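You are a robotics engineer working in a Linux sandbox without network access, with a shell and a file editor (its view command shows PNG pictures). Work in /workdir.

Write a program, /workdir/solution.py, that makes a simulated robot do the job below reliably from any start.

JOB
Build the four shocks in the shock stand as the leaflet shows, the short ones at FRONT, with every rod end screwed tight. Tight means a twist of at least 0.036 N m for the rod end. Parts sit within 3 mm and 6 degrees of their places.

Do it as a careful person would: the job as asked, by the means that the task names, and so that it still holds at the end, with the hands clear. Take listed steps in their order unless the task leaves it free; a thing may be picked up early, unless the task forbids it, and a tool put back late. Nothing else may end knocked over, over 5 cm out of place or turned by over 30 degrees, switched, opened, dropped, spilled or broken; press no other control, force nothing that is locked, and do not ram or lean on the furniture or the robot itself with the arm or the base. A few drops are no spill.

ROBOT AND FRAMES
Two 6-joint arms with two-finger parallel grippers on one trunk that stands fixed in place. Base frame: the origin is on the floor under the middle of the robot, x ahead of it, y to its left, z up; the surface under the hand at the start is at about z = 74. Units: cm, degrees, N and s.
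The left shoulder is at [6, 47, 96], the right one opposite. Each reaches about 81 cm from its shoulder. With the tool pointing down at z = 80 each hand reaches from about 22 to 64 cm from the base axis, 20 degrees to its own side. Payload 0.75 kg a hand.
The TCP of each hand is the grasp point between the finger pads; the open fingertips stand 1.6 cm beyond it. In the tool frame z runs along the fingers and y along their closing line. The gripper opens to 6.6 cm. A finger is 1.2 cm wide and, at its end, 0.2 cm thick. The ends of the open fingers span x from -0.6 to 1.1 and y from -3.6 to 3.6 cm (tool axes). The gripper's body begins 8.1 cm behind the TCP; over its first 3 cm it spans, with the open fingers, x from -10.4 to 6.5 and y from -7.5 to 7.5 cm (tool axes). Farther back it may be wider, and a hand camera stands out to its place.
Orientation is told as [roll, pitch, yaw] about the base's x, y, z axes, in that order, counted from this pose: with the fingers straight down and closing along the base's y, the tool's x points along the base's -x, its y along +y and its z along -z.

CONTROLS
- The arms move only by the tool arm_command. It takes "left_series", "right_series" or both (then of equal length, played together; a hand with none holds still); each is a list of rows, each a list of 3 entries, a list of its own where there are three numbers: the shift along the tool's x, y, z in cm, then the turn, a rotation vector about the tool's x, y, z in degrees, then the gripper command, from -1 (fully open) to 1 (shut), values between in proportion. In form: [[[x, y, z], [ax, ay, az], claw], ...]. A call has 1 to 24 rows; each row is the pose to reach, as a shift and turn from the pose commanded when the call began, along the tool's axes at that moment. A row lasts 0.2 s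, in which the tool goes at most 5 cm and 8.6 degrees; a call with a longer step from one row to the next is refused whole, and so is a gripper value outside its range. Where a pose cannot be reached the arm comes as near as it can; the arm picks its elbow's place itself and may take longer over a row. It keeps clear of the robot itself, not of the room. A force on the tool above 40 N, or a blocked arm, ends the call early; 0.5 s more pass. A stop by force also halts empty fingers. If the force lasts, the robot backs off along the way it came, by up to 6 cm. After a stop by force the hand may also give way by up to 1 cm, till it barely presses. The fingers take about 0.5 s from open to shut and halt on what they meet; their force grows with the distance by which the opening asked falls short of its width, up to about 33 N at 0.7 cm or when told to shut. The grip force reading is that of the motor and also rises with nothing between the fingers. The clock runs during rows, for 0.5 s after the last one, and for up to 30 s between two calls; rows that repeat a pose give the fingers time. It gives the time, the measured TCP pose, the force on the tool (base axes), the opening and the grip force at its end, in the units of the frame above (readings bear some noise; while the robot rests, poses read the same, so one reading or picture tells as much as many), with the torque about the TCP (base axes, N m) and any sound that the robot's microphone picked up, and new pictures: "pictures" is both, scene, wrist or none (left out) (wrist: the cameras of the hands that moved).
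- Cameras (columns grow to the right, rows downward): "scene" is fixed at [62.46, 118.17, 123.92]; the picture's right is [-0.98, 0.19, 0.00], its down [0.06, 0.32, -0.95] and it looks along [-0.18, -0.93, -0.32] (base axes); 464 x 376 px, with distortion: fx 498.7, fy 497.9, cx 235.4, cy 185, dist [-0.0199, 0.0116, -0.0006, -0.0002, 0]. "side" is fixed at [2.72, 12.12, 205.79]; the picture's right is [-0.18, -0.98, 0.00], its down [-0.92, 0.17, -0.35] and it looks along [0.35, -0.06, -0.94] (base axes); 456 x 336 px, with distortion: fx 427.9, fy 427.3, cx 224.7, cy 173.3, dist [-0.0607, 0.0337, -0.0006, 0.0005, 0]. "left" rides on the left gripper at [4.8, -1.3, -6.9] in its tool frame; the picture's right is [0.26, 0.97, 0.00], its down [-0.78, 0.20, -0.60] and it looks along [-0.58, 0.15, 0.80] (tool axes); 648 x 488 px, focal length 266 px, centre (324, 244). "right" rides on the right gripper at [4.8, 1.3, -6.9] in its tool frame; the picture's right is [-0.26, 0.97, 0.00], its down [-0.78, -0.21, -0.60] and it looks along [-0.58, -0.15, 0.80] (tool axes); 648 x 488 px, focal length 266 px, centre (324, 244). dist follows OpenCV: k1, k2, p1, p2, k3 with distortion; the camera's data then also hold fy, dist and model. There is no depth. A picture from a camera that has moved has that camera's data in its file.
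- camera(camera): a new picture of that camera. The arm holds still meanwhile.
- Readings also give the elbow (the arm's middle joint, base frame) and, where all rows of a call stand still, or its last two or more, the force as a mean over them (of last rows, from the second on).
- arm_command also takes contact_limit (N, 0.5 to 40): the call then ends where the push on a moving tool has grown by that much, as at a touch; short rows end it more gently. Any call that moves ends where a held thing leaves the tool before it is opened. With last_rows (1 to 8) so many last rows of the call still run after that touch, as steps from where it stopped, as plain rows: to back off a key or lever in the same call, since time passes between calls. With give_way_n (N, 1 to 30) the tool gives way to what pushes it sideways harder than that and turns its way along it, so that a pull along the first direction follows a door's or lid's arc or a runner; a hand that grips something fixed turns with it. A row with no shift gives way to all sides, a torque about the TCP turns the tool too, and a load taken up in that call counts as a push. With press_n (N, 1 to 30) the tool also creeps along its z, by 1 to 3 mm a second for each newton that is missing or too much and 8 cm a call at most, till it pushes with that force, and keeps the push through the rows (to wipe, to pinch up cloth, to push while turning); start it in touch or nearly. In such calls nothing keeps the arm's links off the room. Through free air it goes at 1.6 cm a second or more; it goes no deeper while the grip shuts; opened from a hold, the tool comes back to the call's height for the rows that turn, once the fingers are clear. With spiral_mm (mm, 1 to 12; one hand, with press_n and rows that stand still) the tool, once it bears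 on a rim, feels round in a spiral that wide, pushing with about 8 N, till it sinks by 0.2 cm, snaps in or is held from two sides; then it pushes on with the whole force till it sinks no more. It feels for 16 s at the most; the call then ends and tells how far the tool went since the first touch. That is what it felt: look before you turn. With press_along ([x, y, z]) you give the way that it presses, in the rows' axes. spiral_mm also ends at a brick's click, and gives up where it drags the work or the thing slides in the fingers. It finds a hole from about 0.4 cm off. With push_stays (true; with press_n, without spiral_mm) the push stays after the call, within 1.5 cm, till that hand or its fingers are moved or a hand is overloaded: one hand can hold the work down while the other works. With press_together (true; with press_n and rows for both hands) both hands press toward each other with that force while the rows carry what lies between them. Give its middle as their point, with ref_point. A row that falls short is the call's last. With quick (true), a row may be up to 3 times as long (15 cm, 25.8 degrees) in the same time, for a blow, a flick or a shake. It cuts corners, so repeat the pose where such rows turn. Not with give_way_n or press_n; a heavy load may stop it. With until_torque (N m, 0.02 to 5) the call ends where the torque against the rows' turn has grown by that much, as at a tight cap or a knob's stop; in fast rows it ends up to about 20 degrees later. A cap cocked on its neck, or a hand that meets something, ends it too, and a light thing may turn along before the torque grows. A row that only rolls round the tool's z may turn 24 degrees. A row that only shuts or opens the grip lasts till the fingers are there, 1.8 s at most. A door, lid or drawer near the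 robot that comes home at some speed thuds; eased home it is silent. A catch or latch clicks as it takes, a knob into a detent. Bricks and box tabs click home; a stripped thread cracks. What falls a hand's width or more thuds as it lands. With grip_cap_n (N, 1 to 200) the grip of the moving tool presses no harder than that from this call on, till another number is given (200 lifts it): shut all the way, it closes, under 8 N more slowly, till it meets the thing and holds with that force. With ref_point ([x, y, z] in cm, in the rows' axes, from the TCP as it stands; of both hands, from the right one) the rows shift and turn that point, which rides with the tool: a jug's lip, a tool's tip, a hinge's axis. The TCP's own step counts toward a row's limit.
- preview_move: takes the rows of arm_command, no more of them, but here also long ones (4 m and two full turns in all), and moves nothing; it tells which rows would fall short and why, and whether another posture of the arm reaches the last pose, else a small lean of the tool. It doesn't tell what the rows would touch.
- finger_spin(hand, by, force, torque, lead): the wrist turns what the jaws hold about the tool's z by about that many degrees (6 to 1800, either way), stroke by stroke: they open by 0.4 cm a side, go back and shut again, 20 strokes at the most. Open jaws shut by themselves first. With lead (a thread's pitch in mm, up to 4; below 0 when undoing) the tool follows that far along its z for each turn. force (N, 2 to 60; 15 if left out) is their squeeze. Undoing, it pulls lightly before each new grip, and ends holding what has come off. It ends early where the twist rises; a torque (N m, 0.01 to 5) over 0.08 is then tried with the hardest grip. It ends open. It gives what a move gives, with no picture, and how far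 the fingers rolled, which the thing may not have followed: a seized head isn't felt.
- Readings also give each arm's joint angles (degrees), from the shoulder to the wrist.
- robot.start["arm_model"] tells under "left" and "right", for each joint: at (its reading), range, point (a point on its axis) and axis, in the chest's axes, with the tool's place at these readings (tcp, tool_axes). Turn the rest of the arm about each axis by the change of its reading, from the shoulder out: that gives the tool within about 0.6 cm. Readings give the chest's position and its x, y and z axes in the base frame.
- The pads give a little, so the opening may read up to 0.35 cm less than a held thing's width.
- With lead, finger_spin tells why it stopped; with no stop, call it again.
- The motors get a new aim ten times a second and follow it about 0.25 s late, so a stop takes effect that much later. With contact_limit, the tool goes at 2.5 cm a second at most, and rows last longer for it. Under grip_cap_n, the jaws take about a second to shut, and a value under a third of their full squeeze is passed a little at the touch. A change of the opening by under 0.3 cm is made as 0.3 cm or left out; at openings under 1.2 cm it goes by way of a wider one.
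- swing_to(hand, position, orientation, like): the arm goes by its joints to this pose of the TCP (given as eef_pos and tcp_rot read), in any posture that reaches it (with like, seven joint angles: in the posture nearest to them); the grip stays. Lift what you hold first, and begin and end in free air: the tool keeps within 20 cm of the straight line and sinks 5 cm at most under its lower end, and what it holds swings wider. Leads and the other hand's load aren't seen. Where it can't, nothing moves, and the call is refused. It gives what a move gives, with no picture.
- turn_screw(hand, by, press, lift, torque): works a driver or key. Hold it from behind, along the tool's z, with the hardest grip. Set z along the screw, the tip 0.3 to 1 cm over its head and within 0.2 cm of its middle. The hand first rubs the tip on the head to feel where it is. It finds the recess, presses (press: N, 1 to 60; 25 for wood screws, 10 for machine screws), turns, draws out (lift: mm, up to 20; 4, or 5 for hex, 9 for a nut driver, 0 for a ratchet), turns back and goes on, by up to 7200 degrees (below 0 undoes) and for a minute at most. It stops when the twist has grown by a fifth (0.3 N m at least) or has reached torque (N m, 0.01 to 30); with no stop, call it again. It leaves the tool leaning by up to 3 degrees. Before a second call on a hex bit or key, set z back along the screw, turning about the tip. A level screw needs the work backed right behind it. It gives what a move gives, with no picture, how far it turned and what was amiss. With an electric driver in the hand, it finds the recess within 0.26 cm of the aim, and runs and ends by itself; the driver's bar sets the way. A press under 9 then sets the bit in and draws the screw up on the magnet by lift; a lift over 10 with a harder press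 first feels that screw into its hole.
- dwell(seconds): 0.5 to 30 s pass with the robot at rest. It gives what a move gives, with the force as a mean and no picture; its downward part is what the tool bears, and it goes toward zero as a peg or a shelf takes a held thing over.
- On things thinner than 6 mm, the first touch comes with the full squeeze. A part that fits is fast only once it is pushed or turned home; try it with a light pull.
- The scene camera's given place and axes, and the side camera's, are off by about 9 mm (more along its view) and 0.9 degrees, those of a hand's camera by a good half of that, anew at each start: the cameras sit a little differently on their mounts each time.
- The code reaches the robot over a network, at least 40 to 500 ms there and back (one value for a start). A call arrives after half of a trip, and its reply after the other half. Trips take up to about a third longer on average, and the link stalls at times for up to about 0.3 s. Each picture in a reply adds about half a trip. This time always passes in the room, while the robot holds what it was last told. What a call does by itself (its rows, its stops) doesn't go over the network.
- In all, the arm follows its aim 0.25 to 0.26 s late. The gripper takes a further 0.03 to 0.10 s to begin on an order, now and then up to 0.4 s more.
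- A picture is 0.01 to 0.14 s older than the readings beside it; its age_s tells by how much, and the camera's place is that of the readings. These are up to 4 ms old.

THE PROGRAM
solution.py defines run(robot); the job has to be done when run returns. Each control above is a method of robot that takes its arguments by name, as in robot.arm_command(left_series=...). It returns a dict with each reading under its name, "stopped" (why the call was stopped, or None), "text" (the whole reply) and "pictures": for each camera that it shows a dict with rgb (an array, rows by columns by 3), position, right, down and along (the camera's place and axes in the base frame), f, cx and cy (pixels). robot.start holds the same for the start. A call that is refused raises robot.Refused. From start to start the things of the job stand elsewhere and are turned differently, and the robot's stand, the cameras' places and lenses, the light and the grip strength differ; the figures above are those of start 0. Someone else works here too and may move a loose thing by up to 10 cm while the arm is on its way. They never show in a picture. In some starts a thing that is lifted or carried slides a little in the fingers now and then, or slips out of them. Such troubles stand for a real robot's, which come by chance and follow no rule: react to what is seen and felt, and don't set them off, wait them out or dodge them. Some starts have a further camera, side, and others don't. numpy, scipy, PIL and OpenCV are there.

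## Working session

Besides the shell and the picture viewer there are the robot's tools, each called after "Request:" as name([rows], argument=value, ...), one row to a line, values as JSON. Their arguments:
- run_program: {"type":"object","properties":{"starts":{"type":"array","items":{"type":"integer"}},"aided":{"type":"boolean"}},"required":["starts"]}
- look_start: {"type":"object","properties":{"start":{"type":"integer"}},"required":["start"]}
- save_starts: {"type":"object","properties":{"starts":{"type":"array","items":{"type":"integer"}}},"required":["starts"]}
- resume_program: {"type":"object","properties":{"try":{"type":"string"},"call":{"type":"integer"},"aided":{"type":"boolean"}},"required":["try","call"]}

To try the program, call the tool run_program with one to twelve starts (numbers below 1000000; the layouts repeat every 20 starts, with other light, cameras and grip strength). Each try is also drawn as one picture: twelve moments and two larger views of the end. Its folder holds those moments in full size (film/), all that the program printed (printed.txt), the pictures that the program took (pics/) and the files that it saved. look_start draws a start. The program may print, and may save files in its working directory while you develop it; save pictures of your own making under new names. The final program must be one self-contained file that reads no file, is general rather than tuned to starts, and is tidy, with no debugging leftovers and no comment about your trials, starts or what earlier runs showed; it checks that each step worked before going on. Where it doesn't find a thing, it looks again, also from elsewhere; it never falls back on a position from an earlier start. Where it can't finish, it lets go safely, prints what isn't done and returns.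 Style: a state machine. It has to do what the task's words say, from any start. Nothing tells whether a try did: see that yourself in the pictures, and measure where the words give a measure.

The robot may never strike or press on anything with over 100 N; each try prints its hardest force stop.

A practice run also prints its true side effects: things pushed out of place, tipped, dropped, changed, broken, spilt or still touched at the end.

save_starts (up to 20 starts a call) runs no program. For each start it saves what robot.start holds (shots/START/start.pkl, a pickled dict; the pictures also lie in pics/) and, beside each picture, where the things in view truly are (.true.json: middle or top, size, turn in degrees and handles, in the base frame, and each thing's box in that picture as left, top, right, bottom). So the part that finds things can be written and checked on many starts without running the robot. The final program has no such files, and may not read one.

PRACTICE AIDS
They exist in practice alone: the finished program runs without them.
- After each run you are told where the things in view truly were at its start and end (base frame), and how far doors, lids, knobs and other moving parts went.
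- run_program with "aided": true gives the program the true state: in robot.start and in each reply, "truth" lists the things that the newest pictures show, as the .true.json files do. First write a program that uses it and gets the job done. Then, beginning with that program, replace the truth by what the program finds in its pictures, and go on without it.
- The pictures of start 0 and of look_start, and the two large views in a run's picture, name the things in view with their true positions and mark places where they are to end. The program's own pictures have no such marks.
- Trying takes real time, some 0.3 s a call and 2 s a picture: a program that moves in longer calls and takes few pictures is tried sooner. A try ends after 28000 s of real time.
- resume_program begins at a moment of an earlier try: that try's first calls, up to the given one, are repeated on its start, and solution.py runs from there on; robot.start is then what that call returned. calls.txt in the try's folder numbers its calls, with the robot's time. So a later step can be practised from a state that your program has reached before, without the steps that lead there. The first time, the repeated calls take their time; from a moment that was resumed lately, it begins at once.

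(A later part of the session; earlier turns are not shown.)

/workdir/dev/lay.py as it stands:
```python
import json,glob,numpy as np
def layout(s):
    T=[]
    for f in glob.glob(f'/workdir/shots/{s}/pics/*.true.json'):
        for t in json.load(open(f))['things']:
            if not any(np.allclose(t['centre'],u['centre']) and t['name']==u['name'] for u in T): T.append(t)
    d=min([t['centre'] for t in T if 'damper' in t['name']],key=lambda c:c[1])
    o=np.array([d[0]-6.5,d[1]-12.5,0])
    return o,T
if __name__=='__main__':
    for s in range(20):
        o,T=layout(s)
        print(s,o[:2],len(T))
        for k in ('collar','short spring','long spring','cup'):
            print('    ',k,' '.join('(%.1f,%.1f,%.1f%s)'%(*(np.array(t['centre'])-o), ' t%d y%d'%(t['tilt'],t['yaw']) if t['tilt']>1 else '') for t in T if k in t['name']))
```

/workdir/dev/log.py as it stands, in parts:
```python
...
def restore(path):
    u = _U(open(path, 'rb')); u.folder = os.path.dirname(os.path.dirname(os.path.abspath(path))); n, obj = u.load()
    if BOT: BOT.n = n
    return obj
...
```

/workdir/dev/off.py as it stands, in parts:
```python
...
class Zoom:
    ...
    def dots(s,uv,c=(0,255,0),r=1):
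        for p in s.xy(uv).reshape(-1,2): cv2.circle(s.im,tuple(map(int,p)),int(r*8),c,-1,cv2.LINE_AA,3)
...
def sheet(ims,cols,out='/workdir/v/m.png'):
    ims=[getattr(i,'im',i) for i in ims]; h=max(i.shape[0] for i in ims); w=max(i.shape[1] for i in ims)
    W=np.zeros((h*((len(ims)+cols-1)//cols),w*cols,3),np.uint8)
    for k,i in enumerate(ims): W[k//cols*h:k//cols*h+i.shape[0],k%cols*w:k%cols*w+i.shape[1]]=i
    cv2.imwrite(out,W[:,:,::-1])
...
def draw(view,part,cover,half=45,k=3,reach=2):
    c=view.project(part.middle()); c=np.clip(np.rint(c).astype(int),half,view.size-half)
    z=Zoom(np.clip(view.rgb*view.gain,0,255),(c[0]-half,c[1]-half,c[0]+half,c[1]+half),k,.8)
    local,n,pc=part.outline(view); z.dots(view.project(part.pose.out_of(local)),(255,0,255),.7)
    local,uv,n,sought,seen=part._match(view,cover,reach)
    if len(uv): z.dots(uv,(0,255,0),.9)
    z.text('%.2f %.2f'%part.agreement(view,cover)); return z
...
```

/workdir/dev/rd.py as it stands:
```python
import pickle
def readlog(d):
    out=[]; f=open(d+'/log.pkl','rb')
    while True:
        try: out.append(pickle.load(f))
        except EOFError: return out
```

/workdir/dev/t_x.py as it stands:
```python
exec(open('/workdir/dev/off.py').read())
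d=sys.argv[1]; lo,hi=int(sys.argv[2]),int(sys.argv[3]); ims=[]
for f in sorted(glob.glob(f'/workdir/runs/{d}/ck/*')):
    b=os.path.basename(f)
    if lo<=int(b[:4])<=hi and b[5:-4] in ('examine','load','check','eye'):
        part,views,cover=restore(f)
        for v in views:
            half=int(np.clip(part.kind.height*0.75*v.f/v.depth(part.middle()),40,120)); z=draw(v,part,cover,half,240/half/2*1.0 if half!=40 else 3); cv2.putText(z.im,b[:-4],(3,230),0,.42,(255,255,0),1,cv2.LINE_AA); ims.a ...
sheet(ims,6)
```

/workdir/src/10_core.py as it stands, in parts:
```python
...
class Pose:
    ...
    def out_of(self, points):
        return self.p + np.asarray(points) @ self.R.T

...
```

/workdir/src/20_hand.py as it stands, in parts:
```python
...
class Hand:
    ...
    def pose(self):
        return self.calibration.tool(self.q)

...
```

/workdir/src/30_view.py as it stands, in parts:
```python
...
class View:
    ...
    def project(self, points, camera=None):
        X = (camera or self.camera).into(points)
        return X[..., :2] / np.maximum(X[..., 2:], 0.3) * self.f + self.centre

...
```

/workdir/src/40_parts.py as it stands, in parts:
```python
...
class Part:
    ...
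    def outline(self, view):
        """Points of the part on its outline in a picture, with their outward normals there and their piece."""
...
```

Request:
run_program(starts=[73,74,76,77], aided=true)

```text
start 73: the program ran to its end; ended at 1676 s after 752 calls; force stops 0; side effects: none; picture: runs/021_start73/film.png
truly, at the start (base frame, cm): short damper middle [51.5, 11.2, 80.4], turned -90.0 degrees; spring collar middle [33.5, 21.2, 75.3], turned -90.0 degrees; short spring middle [53.2, -19.2, 77.9], turned 103.0 degrees; spring cup middle [29.2, 9.0, 75.3], turned 179.0 degrees; short damper middle [51.5, 22.2, 80.4], turned -65.0 degrees; spring collar middle [33.5, 15.4, 75.3], turned -90.0 degrees; short spring middle [41.0, -30.2, 77.9], turned 0.0 degrees; spring cup middle [40.2, -22.1, 75.3], turned -114.0 degrees; long damper middle [51.5, 5.7, 81.2], turned -110.0 degrees; spring collar middle [33.5, 9.6, 75.3], turned -90.0 degrees; long spring middle [59.0, -34.0, 77.8], turned 46.0 degrees; spring cup middle [29.2, -27.0, 75.3], turned 86.0 degrees; long damper middle [51.5, 16.7, 81.2], turned -80.0 degrees; spring collar middle [41.0, 21.2, 75.3], turned -90.0 degrees; long spring middle [51.2, -43.4, 77.8], turned -33.0 degrees; spring cup middle [29.2, -16.5, 75.3], turned -9.0 degrees
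truly, at the end (base frame, cm): short damper middle [45.0, 0.4, 81.2], turned -90.0 degrees; spring collar middle [45.1, -4.4, 78.7], turned -100.0 degrees; short spring middle [45.1, 0.4, 82.1], turned 79.0 degrees; spring cup middle [45.0, 0.3, 85.1], turned -162.0 degrees; short damper middle [45.1, -4.4, 81.2], turned -89.0 degrees; spring collar middle [45.1, -9.3, 78.7], turned -151.0 degrees; short spring middle [45.0, -4.3, 82.1], turned 29.0 degrees; spring cup middle [45.1, -4.4, 85.1], turned -99.0 degrees; long damper middle [45.0, -14.0, 82.0], turned -90.0 degrees; spring collar middle [44.9, -14.0, 78.7], turned -83.0 degrees; long spring middle [44.9, -14.0, 82.9], turned 66.0 degrees; spring cup middle [45.0, -14.0, 86.7], turned 107.0 degrees; long damper middle [45.0, -9.3, 82.0], turned -90.0 degrees; spring collar middle [45.0, 0.4, 78.7], turned -120.0 degrees; long spring middle [45.1, -9.2, 82.9], turned 0.0 degrees; spring cup middle [45.0, -9.2, 86.7], turned -19.0 degrees
In place: the short damper of shock 2
In place: the short damper of shock 1
In place: the long damper of shock 3
In place: the long damper of shock 4
In place: the collar of shock 1
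In place: the collar of shock 4
Setback: the fingers missed a collar
In place: the collar of shock 3
In place: the collar of shock 2
In place: the long spring of shock 4
In place: the long spring of shock 3
In place: the short spring of shock 2
In place: the short spring of shock 1
In place: the cup of shock 3
In place: the cup of shock 2
In place: the cup of shock 4
In place: the cup of shock 1
In place: the rod end of shock 2
Setback: the right arm stopped: stopped in row 22 (right hand): the held thing left the tool; the commanded pose is now the measured one
Tight: the rod end of shock 2
In place: the rod end of shock 3
Tight: the rod end of shock 3
Setback: injected drop
Setback: a rod end slipped from the fingers
In place: the rod end of shock 4
Tight: the rod end of shock 4
In place: the rod end of shock 1
Setback: the left arm stopped: stopped in row 16 (left hand): the held thing left the tool; the commanded pose is now the measured one
Tight: the rod end of shock 1
All four shocks are built and their rod ends are tight.

start 74: the program ran to its end; ended at 1492 s after 801 calls; force stops 0; side effects: none; picture: runs/021_start74/film.png
truly, at the start (base frame, cm): short damper middle [51.5, 11.2, 80.4], turned -90.0 degrees; spring collar middle [33.5, 21.2, 75.3], turned -90.0 degrees; short spring middle [58.5, -12.7, 77.0], turned 68.0 degrees; spring cup middle [38.7, -20.7, 75.3], turned -120.0 degrees; short damper middle [51.5, 22.2, 80.4], turned -65.0 degrees; spring collar middle [33.5, 15.4, 75.3], turned -90.0 degrees; short spring middle [42.8, -26.8, 77.9], turned -70.0 degrees; spring cup middle [31.5, 3.8, 75.3], turned 130.0 degrees; long damper middle [51.5, 5.7, 81.2], turned -110.0 degrees; spring collar middle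 [33.1, -2.8, 75.3], turned 106.0 degrees; long spring middle [50.4, -33.3, 78.7], turned -108.0 degrees; spring cup middle [30.3, -10.8, 75.3], turned 1.0 degrees; long damper middle [51.5, 16.7, 81.2], turned -80.0 degrees; spring collar middle [41.0, 21.2, 75.3], turned -90.0 degrees; long spring middle [37.6, -44.1, 75.2], turned 1.0 degrees; spring cup middle [33.2, -17.3, 75.3], turned -102.0 degrees
truly, at the end (base frame, cm): short damper middle [45.1, 0.4, 81.2], turned -90.0 degrees; spring collar middle [45.1, -4.4, 78.7], turned -90.0 degrees; short spring middle [45.0, 0.4, 82.1], turned 89.0 degrees; spring cup middle [45.1, -4.4, 85.1], turned -87.0 degrees; short damper middle [45.1, -4.4, 81.2], turned -90.0 degrees; spring collar middle [45.1, -13.9, 78.7], turned -94.0 degrees; short spring middle [45.1, -4.4, 82.1], turned -55.0 degrees; spring cup middle [45.0, 0.4, 85.1], turned 120.0 degrees; long damper middle [45.0, -14.0, 82.0], turned -90.0 degrees; spring collar middle [45.0, -9.2, 78.7], turned 123.0 degrees; long spring middle [45.1, -14.0, 82.9], turned -84.0 degrees; spring cup middle [45.0, -9.2, 86.7], turned -23.0 degrees; long damper middle [44.9, -9.2, 82.0], turned -90.0 degrees; spring collar middle [45.1, 0.4, 78.7], turned -125.0 degrees; long spring middle [44.9, -9.2, 82.9], turned -53.0 degrees; spring cup middle [45.1, -13.9, 86.7], turned -138.0 degrees
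In place: the short damper of shock 1
In place: the short damper of shock 2
In place: the long damper of shock 3
In place: the long damper of shock 4
In place: the collar of shock 1
In place: the collar of shock 3
In place: the collar of shock 4
In place: the collar of shock 2
In place: the long spring of shock 4
In place: the short spring of shock 2
In place: the short spring of shock 1
In place: the long spring of shock 3
In place: the cup of shock 3
In place: the cup of shock 1
In place: the cup of shock 2
In place: the cup of shock 4
In place: the rod end of shock 4
Tight: the rod end of shock 4
In place: the rod end of shock 2
Tight: the rod end of shock 2
Setback: injected drop
Setback: a rod end slipped from the fingers
In place: the rod end of shock 3
Tight: the rod end of shock 3
Setback: a rod end cannot be taken as planned
Setback: a rod end cannot be taken as planned
Setback: a rod end is not where it was
Setback: the fingers missed a rod end
Setback: the fingers missed a rod end
Setback: a rod end will not go in
Setback: a rod end cannot be taken as planned
Setback: a rod end is not where it was
Not done: the rod end of shock 1 is not in place

start 76: the program ran to its end; ended at 715 s after 265 calls; force stops 0; side effects: none; picture: runs/021_start76/film.png
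truly, at the start (base frame, cm): short damper middle [51.5, 11.2, 80.4], turned -90.0 degrees; spring collar middle [29.5, 27.1, 74.4], turned -164.0 degrees; short spring middle [57.4, -8.9, 77.0], turned 116.0 degrees; spring cup middle [29.5, 3.6, 75.3], turned 85.0 degrees; short damper middle [51.5, 22.2, 80.4], turned -65.0 degrees; spring collar middle [29.5, 15.8, 75.3], turned 2.0 degrees; short spring middle [40.5, -28.1, 77.9], turned -151.0 degrees; spring cup middle [33.5, -3.9, 75.3], turned -90.0 degrees; long damper middle [51.5, 5.7, 81.2], turned -110.0 degrees; spring collar middle [33.5, 9.6, 75.3], turned -90.0 degrees; long spring middle [53.0, -45.1, 77.8], turned 143.0 degrees; spring cup middle [31.0, -12.2, 75.3], turned -14.0 degrees; long damper middle [51.5, 16.7, 81.2], turned -80.0 degrees; spring collar middle [41.0, 21.2, 75.3], turned -90.0 degrees; long spring middle [46.3, -45.7, 77.8], turned 160.0 degrees; spring cup middle [39.0, -21.7, 75.3], turned -59.0 degrees
truly, at the end (base frame, cm): short damper middle [45.0, 0.4, 81.2], turned -85.0 degrees; spring collar middle [29.5, 27.1, 74.4], turned -164.0 degrees; short spring middle [57.4, -8.9, 77.0], turned 116.0 degrees; spring cup middle [29.5, 3.6, 75.3], turned 85.0 degrees; short damper middle [44.9, -4.4, 81.2], turned -90.0 degrees; spring collar middle [29.5, 15.8, 75.3], turned 2.0 degrees; short spring middle [40.5, -28.1, 77.9], turned -151.0 degrees; spring cup middle [33.5, -3.9, 75.3], turned -90.0 degrees; long damper middle [45.0, -9.2, 82.0], turned -94.0 degrees; spring collar middle [33.5, 9.6, 75.3], turned -90.0 degrees; long spring middle [53.0, -45.1, 77.8], turned 143.0 degrees; spring cup middle [31.0, -12.2, 75.3], turned -14.0 degrees; long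 damper middle [51.5, 16.7, 81.2], turned -80.0 degrees; spring collar middle [41.0, 21.2, 75.3], turned -90.0 degrees; long spring middle [46.3, -45.7, 77.8], turned 160.0 degrees; spring cup middle [39.0, -21.7, 75.3], turned -59.0 degrees
In place: the short damper of shock 2
In place: the short damper of shock 1
In place: the long damper of shock 3
Setback: a long damper is not where it was
Setback: a long damper is not where it was
Setback: a long damper is not where it was
Setback: a long damper is not where it was
Setback: a long damper is not where it was
Setback: a long damper is not where it was
Setback: a long damper is not where it was
Not done: the long damper of shock 4 is not in place; the collar of shock 1 is not in plac

start 77: the program ran to its end; ended at 1549 s after 785 calls; force stops 0; side effects: none; picture: runs/021_start77/film.png
truly, at the start (base frame, cm): short damper middle [51.5, 11.2, 80.4], turned -90.0 degrees; spring collar middle [33.5, 21.2, 75.3], turned -90.0 degrees; short spring middle [53.3, -27.4, 77.9], turned -122.0 degrees; spring cup middle [31.0, -2.0, 75.3], turned -179.0 degrees; short damper middle [51.5, 22.2, 80.4], turned -65.0 degrees; spring collar middle [33.5, 15.4, 75.3], turned -90.0 degrees; short spring middle [37.7, -16.9, 77.9], turned -97.0 degrees; spring cup middle [28.6, -9.4, 75.1], turned -5.0 degrees; long damper middle [51.5, 5.7, 81.2], turned -110.0 degrees; spring collar middle [33.5, 9.6, 75.3], turned -90.0 degrees; long spring middle [52.3, -45.0, 77.8], turned -161.0 degrees; spring cup middle [29.8, -30.8, 75.3], turned -11.0 degrees; long damper middle [51.5, 16.7, 81.2], turned -80.0 degrees; spring collar middle [41.0, 21.2, 75.3], turned -90.0 degrees; long spring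 middle [46.8, -42.5, 77.8], turned -7.0 degrees; spring cup middle [33.5, -9.5, 75.3], turned 47.0 degrees
truly, at the end (base frame, cm): short damper middle [45.1, 0.5, 81.2], turned -89.0 degrees; spring collar middle [45.0, -4.4, 78.7], turned -171.0 degrees; short spring middle [45.1, 0.5, 82.1], turned -91.0 degrees; spring cup middle [45.1, 0.5, 85.1], turned -156.0 degrees; short damper middle [45.0, -4.4, 81.2], turned -84.0 degrees; spring collar middle [44.9, -9.2, 78.7], turned -47.0 degrees; short spring middle [45.0, -4.4, 82.1], turned -76.0 degrees; spring cup middle [44.9, -14.1, 86.7], turned -66.0 degrees; long damper middle [44.9, -14.1, 82.0], turned -89.0 degrees; spring collar middle [45.0, -14.1, 78.7], turned -122.0 degrees; long spring middle [44.9, -14.1, 82.9], turned -133.0 degrees; spring cup middle [44.9, -9.3, 86.7], turned 35.0 degrees; long damper middle [44.9, -9.2, 82.0], turned -89.0 degrees; spring collar middle [45.1, 0.5, 78.7], turned -90.0 degrees; long spring middle [44.9, -9.3, 82.9], turned 62.0 degrees; spring cup middle [45.0, -4.4, 85.1], turned 56.0 degrees
In place: the short damper of shock 2
In place: the short damper of shock 1
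In place: the long damper of shock 3
In place: the long damper of shock 4
In place: the collar of shock 4
In place: the collar of shock 1
In place: the collar of shock 2
In place: the collar of shock 3
In place: the long spring of shock 4
In place: the long spring of shock 3
In place: the short spring of shock 1
In place: the short spring of shock 2
In place: the cup of shock 2
In place: the cup of shock 1
In place: the cup of shock 3
In place: the cup of shock 4
In place: the rod end of shock 3
Tight: the rod end of shock 3
In place: the rod end of shock 2
Tight: the rod end of shock 2
Setback: injected drop
Setback: a rod end slipped from the fingers
In place: the rod end of shock 4
Tight: the rod end of shock 4
In place: the rod end of shock 1
Tight: the rod end of shock 1
All four shocks are built and their rod ends are tight.
```

```bash
cd /workdir && grep -n -E "ROUTE|examine|SETBACK|look|loose" runs/021_start76/log.txt | tail -42 | cut -c1-230
```

```text
421:[216 566]    loose ['cup [-15.87  33.64  74.86] t39 y22 s0.6', 'rod end [-15.61   9.61  74.6 ] t90 y31 s0.5'] TRUE []
425:[219 575]    look l True 39 1.00 [ 0.   -0.   -0.   -0.   -0.01  0.  ]
426:[219 575]    loose ['cup [-15.87  33.64  74.86] t39 y22 s0.6', 'rod end [-15.61   9.61  74.6 ] t90 y31 s0.5'] TRUE []
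430:[221 581]    look l True 100 0.60 [ 0.02  0.01 -0.01  0.03 -0.03  0.01]
431:[221 581]    loose ['cup [-15.87  33.64  74.86] t39 y22 s0.6', 'rod end [-15.61   9.61  74.6 ] t90 y31 s0.5'] TRUE []
435:[223 586]    look l True 228 0.67 [ 0.02 -0.    0.   -0.   -0.03  0.02]
436:[223 586]    loose ['cup [-15.87  33.64  74.86] t39 y22 s0.6', 'rod end [-15.61   9.61  74.6 ] t90 y31 s0.5'] TRUE []
440:[226 594]    look l True 66 0.78 [ 0.01 -0.01  0.01 -0.01 -0.01  0.  ]
441:[226 594]    loose ['cup [-15.87  33.64  74.86] t39 y22 s0.6', 'rod end [-15.61   9.61  74.6 ] t90 y31 s0.5'] TRUE []
445:[228 600]    look l True 84 0.89 [-0.02 -0.    0.   -0.01  0.03 -0.03]
446:[228 600]    loose ['cup [-15.87  33.64  74.86] t39 y22 s0.6', 'rod end [-15.61   9.61  74.6 ] t90 y31 s0.5'] TRUE []
450:[230 607]    look l True 215 0.70 [-0.   -0.01 -0.    0.   -0.01  0.  ]
451:[230 607]    loose ['cup [-15.87  33.64  74.86] t39 y22 s0.6', 'rod end [-15.61   9.61  74.6 ] t90 y31 s0.5'] TRUE []
455:[233 617]    look l False 0 0.00 [0. 0. 0. 0. 0. 0.]
456:[233 617]    loose ['cup [-15.87  33.64  74.86] t39 y22 s0.6', 'rod end [-15.61   9.61  74.6 ] t90 y31 s0.5'] TRUE []
460:[235 622]    look l False 15 0.54 [0. 0. 0. 0. 0. 0.]
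461:[235 622]    loose ['cup [-15.87  33.64  74.86] t39 y22 s0.6', 'rod end [-15.61   9.61  74.6 ] t90 y31 s0.5'] TRUE []
465:[237 629]    look l True 98 0.74 [-0.01  0.    0.01 -0.01  0.01 -0.02]
466:[237 629]    loose ['cup [-15.87  33.64  74.86] t39 y22 s0.6', 'rod end [-15.61   9.61  74.6 ] t90 y31 s0.5'] TRUE []
470:[240 638]    look l True 66 0.44 [-0.   -0.01 -0.   -0.02  0.01 -0.01]
471:[240 638]    loose ['cup [-15.87  33.64  74.86] t39 y22 s0.6', 'rod end [-15.61   9.61  74.6 ] t90 y31 s0.5'] TRUE []
475:[243 647]    look r True 75 0.39 [ 0.01  0.   -0.01  0.01 -0.   -0.04]
476:[243 647]    loose ['cup [-15.87  33.64  74.86] t39 y22 s0.6', 'rod end [-15.61   9.61  74.6 ] t90 y31 s0.5'] TRUE []
480:[245 652]    look r True 205 0.74 [ 0.01  0.01 -0.01  0.01 -0.02  0.02]
481:[245 652]    loose ['cup [-15.87  33.64  74.86] t39 y22 s0.6', 'rod end [-15.61   9.61  74.6 ] t90 y31 s0.5'] TRUE []
485:[247 659]    look l False 18 1.00 [0. 0. 0. 0. 0. 0.]
486:[247 659]    loose ['cup [-15.87  33.64  74.86] t39 y22 s0.6', 'rod end [-15.61   9.61  74.6 ] t90 y31 s0.5'] TRUE []
490:[249 664]    look r True 109 0.57 [-0.    0.    0.    0.01 -0.    0.  ]
491:[249 664]    loose ['cup [-15.87  33.64  74.86] t39 y22 s0.6', 'rod end [-15.61   9.61  74.6 ] t90 y31 s0.5'] TRUE []
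495:[251 671]    look r True 39 1.00 [ 0.  0. -0.  0. -0.  0.]
496:[251 671]    loose ['cup [-15.87  33.64  74.86] t39 y22 s0.6', 'rod end [-15.61   9.61  74.6 ] t90 y31 s0.5'] TRUE []
500:[254 680]    look r True 212 0.62 [-0.01  0.   -0.01  0.01  0.02  0.01]
501:[254 680]    loose ['cup [-15.87  33.64  74.86] t39 y22 s0.6', 'rod end [-15.61   9.61  74.6 ] t90 y31 s0.5'] TRUE []
505:[256 686]    look r True 123 0.65 [-0.    0.   -0.01  0.    0.01 -0.  ]
506:[256 686]    loose ['cup [-15.87  33.64  74.86] t39 y22 s0.6', 'rod end [-15.61   9.61  74.6 ] t90 y31 s0.5'] TRUE []
510:[258 692]    look r False 0 0.00 [0. 0. 0. 0. 0. 0.]
511:[258 692]    loose ['cup [-15.87  33.64  74.86] t39 y22 s0.6', 'rod end [-15.61   9.61  74.6 ] t90 y31 s0.5'] TRUE []
515:[261 701]    look r True 132 0.58 [-0.01 -0.01 -0.   -0.01  0.01 -0.  ]
516:[261 701]    loose ['cup [-15.87  33.64  74.86] t39 y22 s0.6', 'rod end [-15.61   9.61  74.6 ] t90 y31 s0.5'] TRUE []
520:[263 706]    look r False 0 0.00 [0. 0. 0. 0. 0. 0.]
521:[263 706]    loose ['cup [-15.87  33.64  74.86] t39 y22 s0.6', 'rod end [-15.61   9.61  74.6 ] t90 y31 s0.5'] TRUE []
524:[263 706]    loose ['cup [-15.87  33.64  74.86] t39 y22 s0.6', 'rod end [-15.61   9.61  74.6 ] t90 y31 s0.5'] TRUE []
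```

```bash
cd /workdir && awk '/DROP/{f=1} f' runs/021_start74/log.txt | grep -E "ROUTE|examine|SETBACK|loose|DROP|CHECK|load|CAUGHT|opening" | cut -c1-250 | tail -75
```

```text
[581 1121] DROP rod end at [-8.18 -5.2  89.26]
[582 1122]    opening r 2.08 -> 2.08 0.1 
[583 1124]    opening r 0.0 -> 0.0 26.2 
[583 1124] SETBACK injected drop
[583 1124] SETBACK a rod end slipped from the fingers
[584 1124]    opening r 3.3 -> 3.3 0.1 
[586 1127]    loose ['rod end [-7.62 -4.71 75.5 ] t90 y-125 s0.4'] TRUE ['long spring [ 0.  -2.4 82.9] y-46.0 t180']
[586 1127] ROUTE right rod end [-10.41 -22.34  76.2 ] -> [ 0.  -2.4] the rod end of shock 3 cost 1.1 lean 10 cpu 0.4
[588 1133]    examine True rod end [-10.42 -22.31  76.2 ] yaw -39 tilt 0.0 [1.   0.88] []
[592 1139]    opening r 0.0 -> 0.58 33.1 
[598 1153]    load True mid [ 0.05 -2.48 90.57] yaw 44 tilt 0.1 slid [ 0.07 -0.09 -0.14] agree [0.34 1.   0.4  1.  ] ['spring collar [ 0.  -2.5 78.7] y130.0 t0', 'spring cup [ 0.  -2.5 86.7] y-16.0 t0', 'long damper [ 0.  -2.4 82. ] y-85.0 t0', 'long
[608 1165]    CAUGHT True -0.04 ['spring collar [ 0.  -2.5 78.7] y129.0 t0', 'spring cup [ 0.  -2.4 86.8] y-16.0 t0', 'long damper [ 0.  -2.4 82. ] y-86.0 t0', 'long spring [ 0.  -2.4 82.9] y-47.0 t180']
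[609 1166]    opening r 1.62 -> 1.58 0.0 
[612 1168] CHECK rod end [ 0.03 -0.05  0.32] tilt 0.2 sup 0.90 tries 0 ['spring collar [ 0.1 -2.5 78.7] y129.0 t0', 'spring cup [ 0.  -2.4 86.7] y-17.0 t0', 'long damper [ 0.  -2.4 82. ] y-86.0 t0', 'long spring [ 0.  -2.4 82.9] y-47.0 t180']
[640 1265]    opening r 2.2 -> 2.21 0.0 
[642 1268]    opening r 2.2 -> 2.18 0.1 
[643 1269]    opening r 2.8000000000000003 -> 2.78 0.0 
[646 1271] ROUTE right rod end [-7.62 -4.71 75.5 ] -> [0.  7.2] the rod end of shock 1 cost 10.9 lean -70 cpu 1.6
[650 1280]    examine True rod end [-7.93 -4.63 76.2 ] yaw 48 tilt 0.0 [1.   0.76] []
[650 1280] SETBACK a rod end cannot be taken as planned
[650 1280] ROUTE right rod end [-7.93 -4.63 76.2 ] -> [0.  7.2] the rod end of shock 1 cost 0.5 lean 20 cpu 0.1
[652 1283]    examine True rod end [-7.93 -4.64 76.2 ] yaw 81 tilt 0.0 [1.   0.69] []
[652 1283] SETBACK a rod end cannot be taken as planned
[652 1283] ROUTE right rod end [-7.93 -4.64 76.2 ] -> [0.  7.2] the rod end of shock 1 cost 1.8 lean 40 cpu 0.1
[654 1288] SETBACK a rod end is not where it was
[656 1294]    loose [] TRUE ['long spring [-0.1 -2.4 82.9] y-53.0 t180']
[656 1294] ROUTE right rod end [-7.93 -4.63 76.2 ] -> [0.  7.2] the rod end of shock 1 cost 0.5 lean 20 cpu 0.1
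[658 1298]    examine True rod end [-7.94 -4.65 76.2 ] yaw 62 tilt 0.0 [1.   0.65] []
[664 1307]    opening r 0.0 -> 0.0 25.8 
[664 1307] SETBACK the fingers missed a rod end
[665 1308]    opening r 2.2 -> 2.21 0.0 
[666 1310] ROUTE right rod end [-7.94 -4.65 76.2 ] -> [0.  7.2] the rod end of shock 1 cost 2.5 lean 20 cpu 0.1
[668 1312]    examine True rod end [-7.93 -4.63 76.2 ] yaw 55 tilt 0.0 [1.   0.76] []
[672 1318]    opening r 0.0 -> 0.0 26.3 
[672 1318] SETBACK the fingers missed a rod end
[673 1319]    opening r 2.2 -> 2.21 0.0 
[676 1326]    loose ['rod end [-7.49 -4.26 75.5 ] t90 y-136 s1.8'] TRUE ['long spring [-0.1 -2.4 82.9] y-53.0 t180']
[676 1326] ROUTE right rod end [-7.49 -4.26 75.5 ] -> [0.  7.2] the rod end of shock 1 cost 19.6 lean -70 cpu 1.6
[678 1332]    examine True rod end [-7.51 -4.27 75.5 ] yaw 133 tilt 90.0 [1.   0.64] []
[684 1341]    opening r 0.0 -> 1.07 32.6 
[690 1358]    load True mid [ 0.15  7.01 89.34] yaw -160 tilt 1.1 slid [0.26 0.08 0.12] agree [0.3  0.63 0.47 0.64] ['short damper [ 0.   7.2 81.2] y-90.0 t0', 'short spring [ 0.   7.1 82.1] y89.0 t0', 'spring cup [ 0.   7.2 85.1] y121.0 t0', 'spring
[696 1365]    load True mid [ 0.08  7.1  88.79] yaw -159 tilt 3.0 slid [0.2  0.15 0.18] agree [0.3  0.6  0.51 0.63] ['short damper [ 0.   7.2 81.2] y-90.0 t0', 'short spring [ 0.   7.2 82.1] y89.0 t0', 'spring cup [ 0.   7.1 85.1] y121.0 t0', 'spring
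[702 1372]    CAUGHT False 0.31 ['short damper [ 0.   7.2 81.2] y-90.0 t0', 'short spring [ 0.   7.2 82.1] y89.0 t0', 'spring cup [ 0.   7.1 85.1] y121.0 t0', 'spring collar [ 0.1  7.2 78.7] y-125.0 t0']
[706 1374]    load True mid [ 0.08  7.14 88.86] yaw -160 tilt 1.5 slid [0.19 0.16 0.15] agree [0.3  0.63 0.53 0.69] ['short damper [ 0.   7.2 81.2] y-90.0 t0', 'short spring [ 0.   7.2 82.1] y89.0 t0', 'spring cup [ 0.   7.1 85.1] y121.0 t0', 'spring
[713 1382]    CAUGHT False 0.33 ['short damper [ 0.   7.2 81.2] y-90.0 t0', 'short spring [ 0.   7.2 82.1] y89.0 t0', 'spring cup [ 0.   7.2 85.1] y121.0 t0', 'spring collar [ 0.1  7.2 78.7] y-125.0 t0']
[717 1385]    load True mid [ 0.08  7.13 88.62] yaw -160 tilt 2.0 slid [0.11 0.18 0.14] agree [0.29 0.64 0.51 0.62] ['short damper [ 0.   7.2 81.2] y-90.0 t0', 'short spring [ 0.   7.2 82.1] y89.0 t0', 'spring cup [ 0.   7.2 85.1] y121.0 t0', 'spring
[723 1392]    CAUGHT False 0.25 ['short damper [ 0.   7.2 81.2] y-90.0 t0', 'short spring [ 0.   7.2 82.1] y89.0 t0', 'spring cup [ 0.   7.2 85.1] y121.0 t0', 'spring collar [ 0.1  7.2 78.7] y-125.0 t0']
[727 1395]    load True mid [-0.07  7.25 88.84] yaw -159 tilt 1.0 slid [0.14 0.13 0.1 ] agree [0.28 0.68 0.5  0.52] ['short damper [ 0.   7.2 81.2] y-90.0 t0', 'short spring [ 0.   7.2 82.1] y89.0 t0', 'spring cup [ 0.   7.2 85.1] y121.0 t0', 'spring
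[734 1403]    CAUGHT False 0.31 ['short damper [ 0.1  7.2 81.2] y-90.0 t0', 'short spring [ 0.   7.2 82.1] y89.0 t0', 'spring cup [ 0.   7.2 85.1] y120.0 t0', 'spring collar [ 0.1  7.2 78.7] y-125.0 t0']
[738 1406]    load True mid [ 0.01  7.17 88.74] yaw -160 tilt 1.1 slid [0.11 0.16 0.11] agree [0.29 0.69 0.53 0.52] ['short damper [ 0.1  7.2 81.2] y-90.0 t0', 'short spring [ 0.   7.2 82.1] y89.0 t0', 'spring cup [ 0.   7.2 85.1] y120.0 t0', 'spring
[746 1415]    CAUGHT False 0.26 ['short damper [ 0.1  7.2 81.2] y-90.0 t0', 'short spring [ 0.   7.2 82.1] y89.0 t0', 'spring cup [ 0.   7.2 85.1] y120.0 t0', 'spring collar [ 0.1  7.2 78.7] y-125.0 t0']
[750 1418]    load True mid [ 0.09  7.15 89.02] yaw -160 tilt 0.3 slid [0.1  0.16 0.1 ] agree [0.29 0.67 0.54 0.68] ['short damper [ 0.1  7.2 81.2] y-90.0 t0', 'short spring [ 0.   7.2 82.1] y89.0 t0', 'spring cup [ 0.   7.2 85.1] y120.0 t0', 'spring
[755 1424]    CAUGHT False 0.28 ['short damper [ 0.1  7.2 81.2] y-90.0 t0', 'short spring [ 0.   7.2 82.1] y89.0 t0', 'spring cup [ 0.   7.2 85.1] y120.0 t0', 'spring collar [ 0.1  7.2 78.7] y-125.0 t0']
[759 1426]    load True mid [ 0.1   7.15 88.77] yaw -160 tilt 0.4 slid [0.11 0.16 0.11] agree [0.29 0.67 0.54 0.64] ['short damper [ 0.1  7.2 81.2] y-90.0 t0', 'short spring [ 0.   7.2 82.1] y89.0 t0', 'spring cup [ 0.   7.2 85.1] y120.0 t0', 'spring
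[764 1432]    CAUGHT False 0.23 ['short damper [ 0.1  7.2 81.2] y-90.0 t0', 'short spring [ 0.   7.2 82.1] y89.0 t0', 'spring cup [ 0.1  7.2 85.1] y120.0 t0', 'spring collar [ 0.1  7.2 78.7] y-125.0 t0']
[768 1435]    load True mid [-0.1   7.19 88.87] yaw -160 tilt 0.6 slid [0.14 0.17 0.09] agree [0.29 0.69 0.57 0.48] ['short damper [ 0.1  7.2 81.2] y-90.0 t0', 'short spring [ 0.   7.2 82.1] y89.0 t0', 'spring cup [ 0.1  7.2 85.1] y120.0 t0', 'spring
[773 1440]    CAUGHT False 0.28 ['short damper [ 0.1  7.2 81.2] y-90.0 t0', 'short spring [ 0.   7.2 82.1] y89.0 t0', 'spring cup [ 0.1  7.2 85.1] y120.0 t0', 'spring collar [ 0.1  7.2 78.7] y-125.0 t0']
[777 1443]    load True mid [-0.01  7.18 88.92] yaw -160 tilt 0.5 slid [0.13 0.14 0.11] agree [0.29 0.66 0.57 0.53] ['short damper [ 0.1  7.2 81.2] y-90.0 t0', 'short spring [ 0.   7.2 82.1] y89.0 t0', 'spring cup [ 0.1  7.2 85.1] y120.0 t0', 'spring
[783 1450]    CAUGHT False 0.29 ['short damper [ 0.1  7.2 81.2] y-90.0 t0', 'short spring [ 0.   7.2 82.1] y89.0 t0', 'spring cup [ 0.   7.2 85.1] y120.0 t0', 'spring collar [ 0.1  7.2 78.7] y-125.0 t0']
[784 1451] SETBACK a rod end will not go in
[789 1466]    opening r 2.1 -> 2.06 0.1 
[794 1472] CHECK rod end [ 1.94  1.15 -0.15] tilt 89.4 sup 0.45 tries 0 []
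[794 1472] ROUTE right rod end [-11.98   8.    75.36] -> [0.  7.2] the rod end of shock 1 cost 9.3 lean -65 cpu 0.3
[796 1476]    examine True rod end [-12.28   7.1   76.2 ] yaw -156 tilt 0.0 [1.   0.69] []
[796 1476] SETBACK a rod end cannot be taken as planned
[796 1476] ROUTE right rod end [-12.28   7.1   76.2 ] -> [0.  7.2] the rod end of shock 1 cost 0.9 lean 20 cpu 0.1
[798 1480] SETBACK a rod end is not where it was
```

```bash
cd /workdir && grep -E "ROUTE|examine|SETBACK|look|CHECK|damper" runs/021_start76/log.txt | grep -v loose | head -60 | grep -v "look" | cut -c1-200; awk '/In place/{n++} 1' runs/021_start76/printed.txt | head -3; grep -n "not where" runs/021_start76/log.txt | head -3; python3 dev/t_x.py 021_start74 640 800
```

```text
[47 104]     long damper [ 6.51 12.49 81.22] tilt 0 sup 4.7
[47 104]     short damper [ 6.55 17.99 80.43] tilt 0 sup 3.5
[47 104]     long damper [ 6.48 23.51 81.22] tilt 0 sup 3.7
[47 104]     short damper [ 6.47 29.01 80.43] tilt 1 sup 1.6
[47 104] ROUTE left short damper [ 6.47 29.01 80.43] -> [0.  2.4] the short damper of shock 2 cost 1.8 lean 30 cpu 3.9
[49 119]    examine True short damper [ 6.49 29.02 80.44] yaw 90 tilt 0.4 [0.75 0.82] ['short damper [ 6.5 29.  80.4] y-65.0 t0']
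[58 142]    load True mid [ 0.07  2.55 84.6 ] yaw 112 tilt 0.7 slid [-0.05  0.1  -0.09] agree [0.69 0.94 0.77 0.62] ['short damper [ 0.1  2.5 84.6] y-73.0 t0']
[61 145]    load True mid [-0.11  2.37 84.43] yaw 87 tilt 0.5 slid [-0.07  0.1  -0.06] agree [0.7  0.94 0.77 0.64] ['short damper [-0.1  2.4 84.3] y-95.0 t0']
[67 153] CHECK short damper [-0.07  0.02  0.15] tilt 0.1 sup 0.71 tries 0 ['short damper [-0.1  2.4 81.2] y-90.0 t0']
[67 153] ROUTE left short damper [ 6.55 17.99 80.43] -> [0.  7.2] the short damper of shock 1 cost 1.8 lean 20 cpu 2.4
[69 160]    examine True short damper [ 6.51 18.   80.44] yaw 90 tilt 1.1 [0.75 0.78] ['short damper [ 6.5 18.  80.4] y-90.0 t0']
[77 176]    load True mid [ 0.09  7.46 84.62] yaw 100 tilt 1.5 slid [-0.08  0.04 -0.03] agree [0.65 0.94 0.55 0.84] ['short damper [ 0.1  7.4 84.5] y-80.0 t1']
[81 183]    load True mid [-0.03  7.21 84.45] yaw 93 tilt 0.4 slid [-0.08  0.09 -0.05] agree [0.66 0.94 0.75 0.83] ['short damper [ 0.   7.2 84.3] y-89.0 t0']
[88 192] CHECK short damper [-0.03  0.01  0.18] tilt 0.2 sup 0.76 tries 0 ['short damper [ 0.   7.2 81.2] y-85.0 t0']
[88 192] ROUTE left long damper [ 6.51 12.49 81.22] -> [ 0.  -2.4] the long damper of shock 3 cost 1.9 lean 45 cpu 1.6
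[90 198]    examine True long damper [ 6.52 12.47 81.22] yaw 90 tilt 0.4 [0.46 0.84] ['long damper [ 6.5 12.5 81.2] y-110.0 t0']
[101 226]    load True mid [ 0.01 -2.07 85.07] yaw 80 tilt 1.5 slid [-0.2   0.13 -0.1 ] agree [0.41 0.84 0.79 0.67] ['long damper [ 0.  -2.1 85. ] y-105.0 t1']
[105 231]    load True mid [-0.31 -2.35 85.1 ] yaw 90 tilt 0.5 slid [-0.12  0.1  -0.1 ] agree [0.41 0.95 0.79 0.65] ['long damper [-0.3 -2.3 85. ] y-95.0 t0']
[112 240] CHECK long damper [ 0.01 -0.04  0.1 ] tilt 0.0 sup 0.75 tries 0 ['long damper [ 0.  -2.4 82. ] y-94.0 t0']
In place: the short damper of shock 2
In place: the short damper of shock 1
In place: the long damper of shock 3
179:[114 252] SETBACK a long damper is not where it was
186:[116 255] SETBACK a long damper is not where it was
193:[118 259] SETBACK a long damper is not where it was
```

View /workdir/v/m.png

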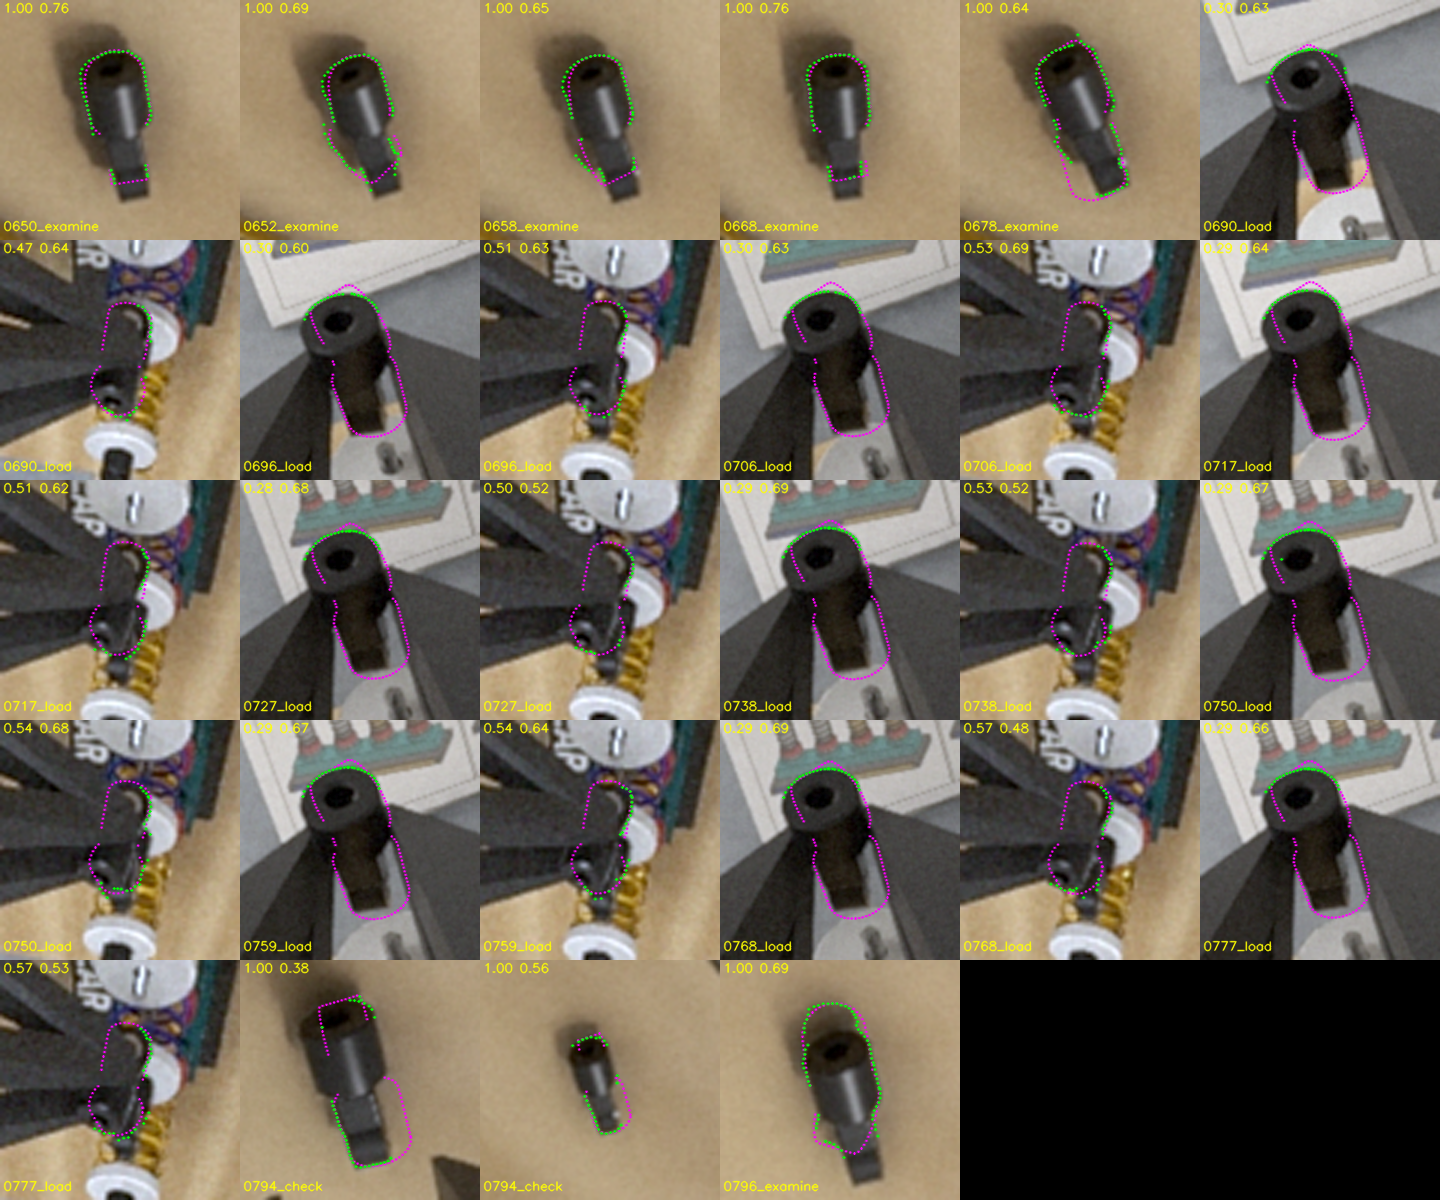

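```bash
cd /workdir && sed -n 170,240p runs/021_start76/log.txt | grep -E "ROUTE|examine|SETBACK|look" | cut -c1-200; python3 - <<'E'
exec(open('/workdir/dev/off.py').read())
ims=[]
for f in sorted(glob.glob('/workdir/runs/021_start76/ck/*examine*'))[3:5]:
    part,views,cover=restore(f); v=views[0]
    z=Zoom(v.rgb,(0,0,648,488),1,.8); z.dots(v.project(part.pose.out_of(part.outline(v)[0])),(255,0,255),.7); ims+=[z,draw(v,part,cover,110,2.2)]
sheet(ims,2)
E
```

```text
[111 240]    look l True 54 0.90 [-0.   -0.    0.    0.01 -0.   -0.01]
[112 240]    look r True 171 0.74 [ 0.    0.   -0.01 -0.    0.01 -0.  ]
[112 240] ROUTE left long damper [ 6.48 23.51 81.22] -> [ 0.  -7.2] the long damper of shock 4 cost 9.5 lean 50 cpu 4.4
[114 252]    look l True 192 0.83 [-0.01 -0.    0.    0.    0.01 -0.01]
[114 252]    examine False long damper [ 6.49 23.51 81.23] yaw 90 tilt 0.1 [0. 0.] ['long damper [ 6.5 23.5 81.2] y-80.0 t0']
[114 252] SETBACK a long damper is not where it was
[114 252] ROUTE left long damper [ 6.49 23.51 81.23] -> [ 0.  -7.2] the long damper of shock 4 cost 9.5 lean 50 cpu 0.9
[116 255]    look l True 210 0.88 [-0.01 -0.    0.   -0.    0.01 -0.01]
[116 255]    examine False long damper [ 6.49 23.52 81.24] yaw 90 tilt 0.2 [0. 0.] ['long damper [ 6.5 23.5 81.2] y-80.0 t0']
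[116 255] SETBACK a long damper is not where it was
[116 255] ROUTE left long damper [ 6.49 23.52 81.24] -> [ 0.  -7.2] the long damper of shock 4 cost 9.5 lean 50 cpu 0.9
[118 259]    look l True 199 0.85 [-0.01 -0.    0.   -0.01  0.01 -0.02]
[118 259]    examine False long damper [ 6.49 23.51 81.25] yaw 90 tilt 0.1 [0. 0.] ['long damper [ 6.5 23.5 81.2] y-80.0 t0']
[118 259] SETBACK a long damper is not where it was
[118 259] ROUTE left long damper [ 6.49 23.51 81.25] -> [ 0.  -7.2] the long damper of shock 4 cost 9.5 lean 50 cpu 0.9
[120 262]    look l True 202 0.86 [ 0.   -0.    0.01  0.   -0.   -0.  ]
[120 262]    examine False long damper [ 6.49 23.51 81.27] yaw 90 tilt 0.3 [0. 0.] ['long damper [ 6.5 23.5 81.2] y-80.0 t0']
[120 262] SETBACK a long damper is not where it was
[122 268]    look l True 92 0.60 [-0.   -0.   -0.    0.01  0.01  0.01]
[122 268] ROUTE left long damper [ 6.5  23.52 81.2 ] -> [ 0.  -7.2] the long damper of shock 4 cost 9.5 lean 50 cpu 4.3
[124 278]    look l True 206 0.89 [ 0.   -0.    0.01 -0.02 -0.    0.  ]
[124 278]    examine False long damper [ 6.48 23.52 81.21] yaw 90 tilt 0.1 [0. 0.] ['long damper [ 6.5 23.5 81.2] y-80.0 t0']
[124 278] SETBACK a long damper is not where it was
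[126 284]    look l True 217 0.61 [ 0.01  0.01  0.01 -0.   -0.   -0.01]
[126 284] ROUTE left long damper [ 6.48 23.53 81.2 ] -> [ 0.  -7.2] the long damper of shock 4 cost 9.5 lean 50 cpu 4.4
[128 293]    look l True 196 0.87 [-0.   -0.    0.   -0.    0.   -0.01]
[128 293]    examine False long damper [ 6.49 23.52 81.21] yaw 90 tilt 0.2 [0. 0.] ['long damper [ 6.5 23.5 81.2] y-80.0 t0']
[128 293] SETBACK a long damper is not where it was
[131 302]    look l True 37 1.00 [ 0.   -0.01 -0.   -0.02 -0.01  0.  ]
[131 302] ROUTE left long damper [ 8.31 20.86 77.88] -> [ 6.5 12.5] None cost 26.4 lean 65 cpu 3.2
[134 315]    look l False 0 0.00 [0. 0. 0. 0. 0. 0.]
[134 315]    examine False long damper [ 8.31 20.89 77.88] yaw -101 tilt 88.2 [0.38 0.1 ] []
[134 315] SETBACK a long damper is not where it was
[136 321]    look l True 83 0.90 [-0.01 -0.    0.   -0.    0.01 -0.01]
```

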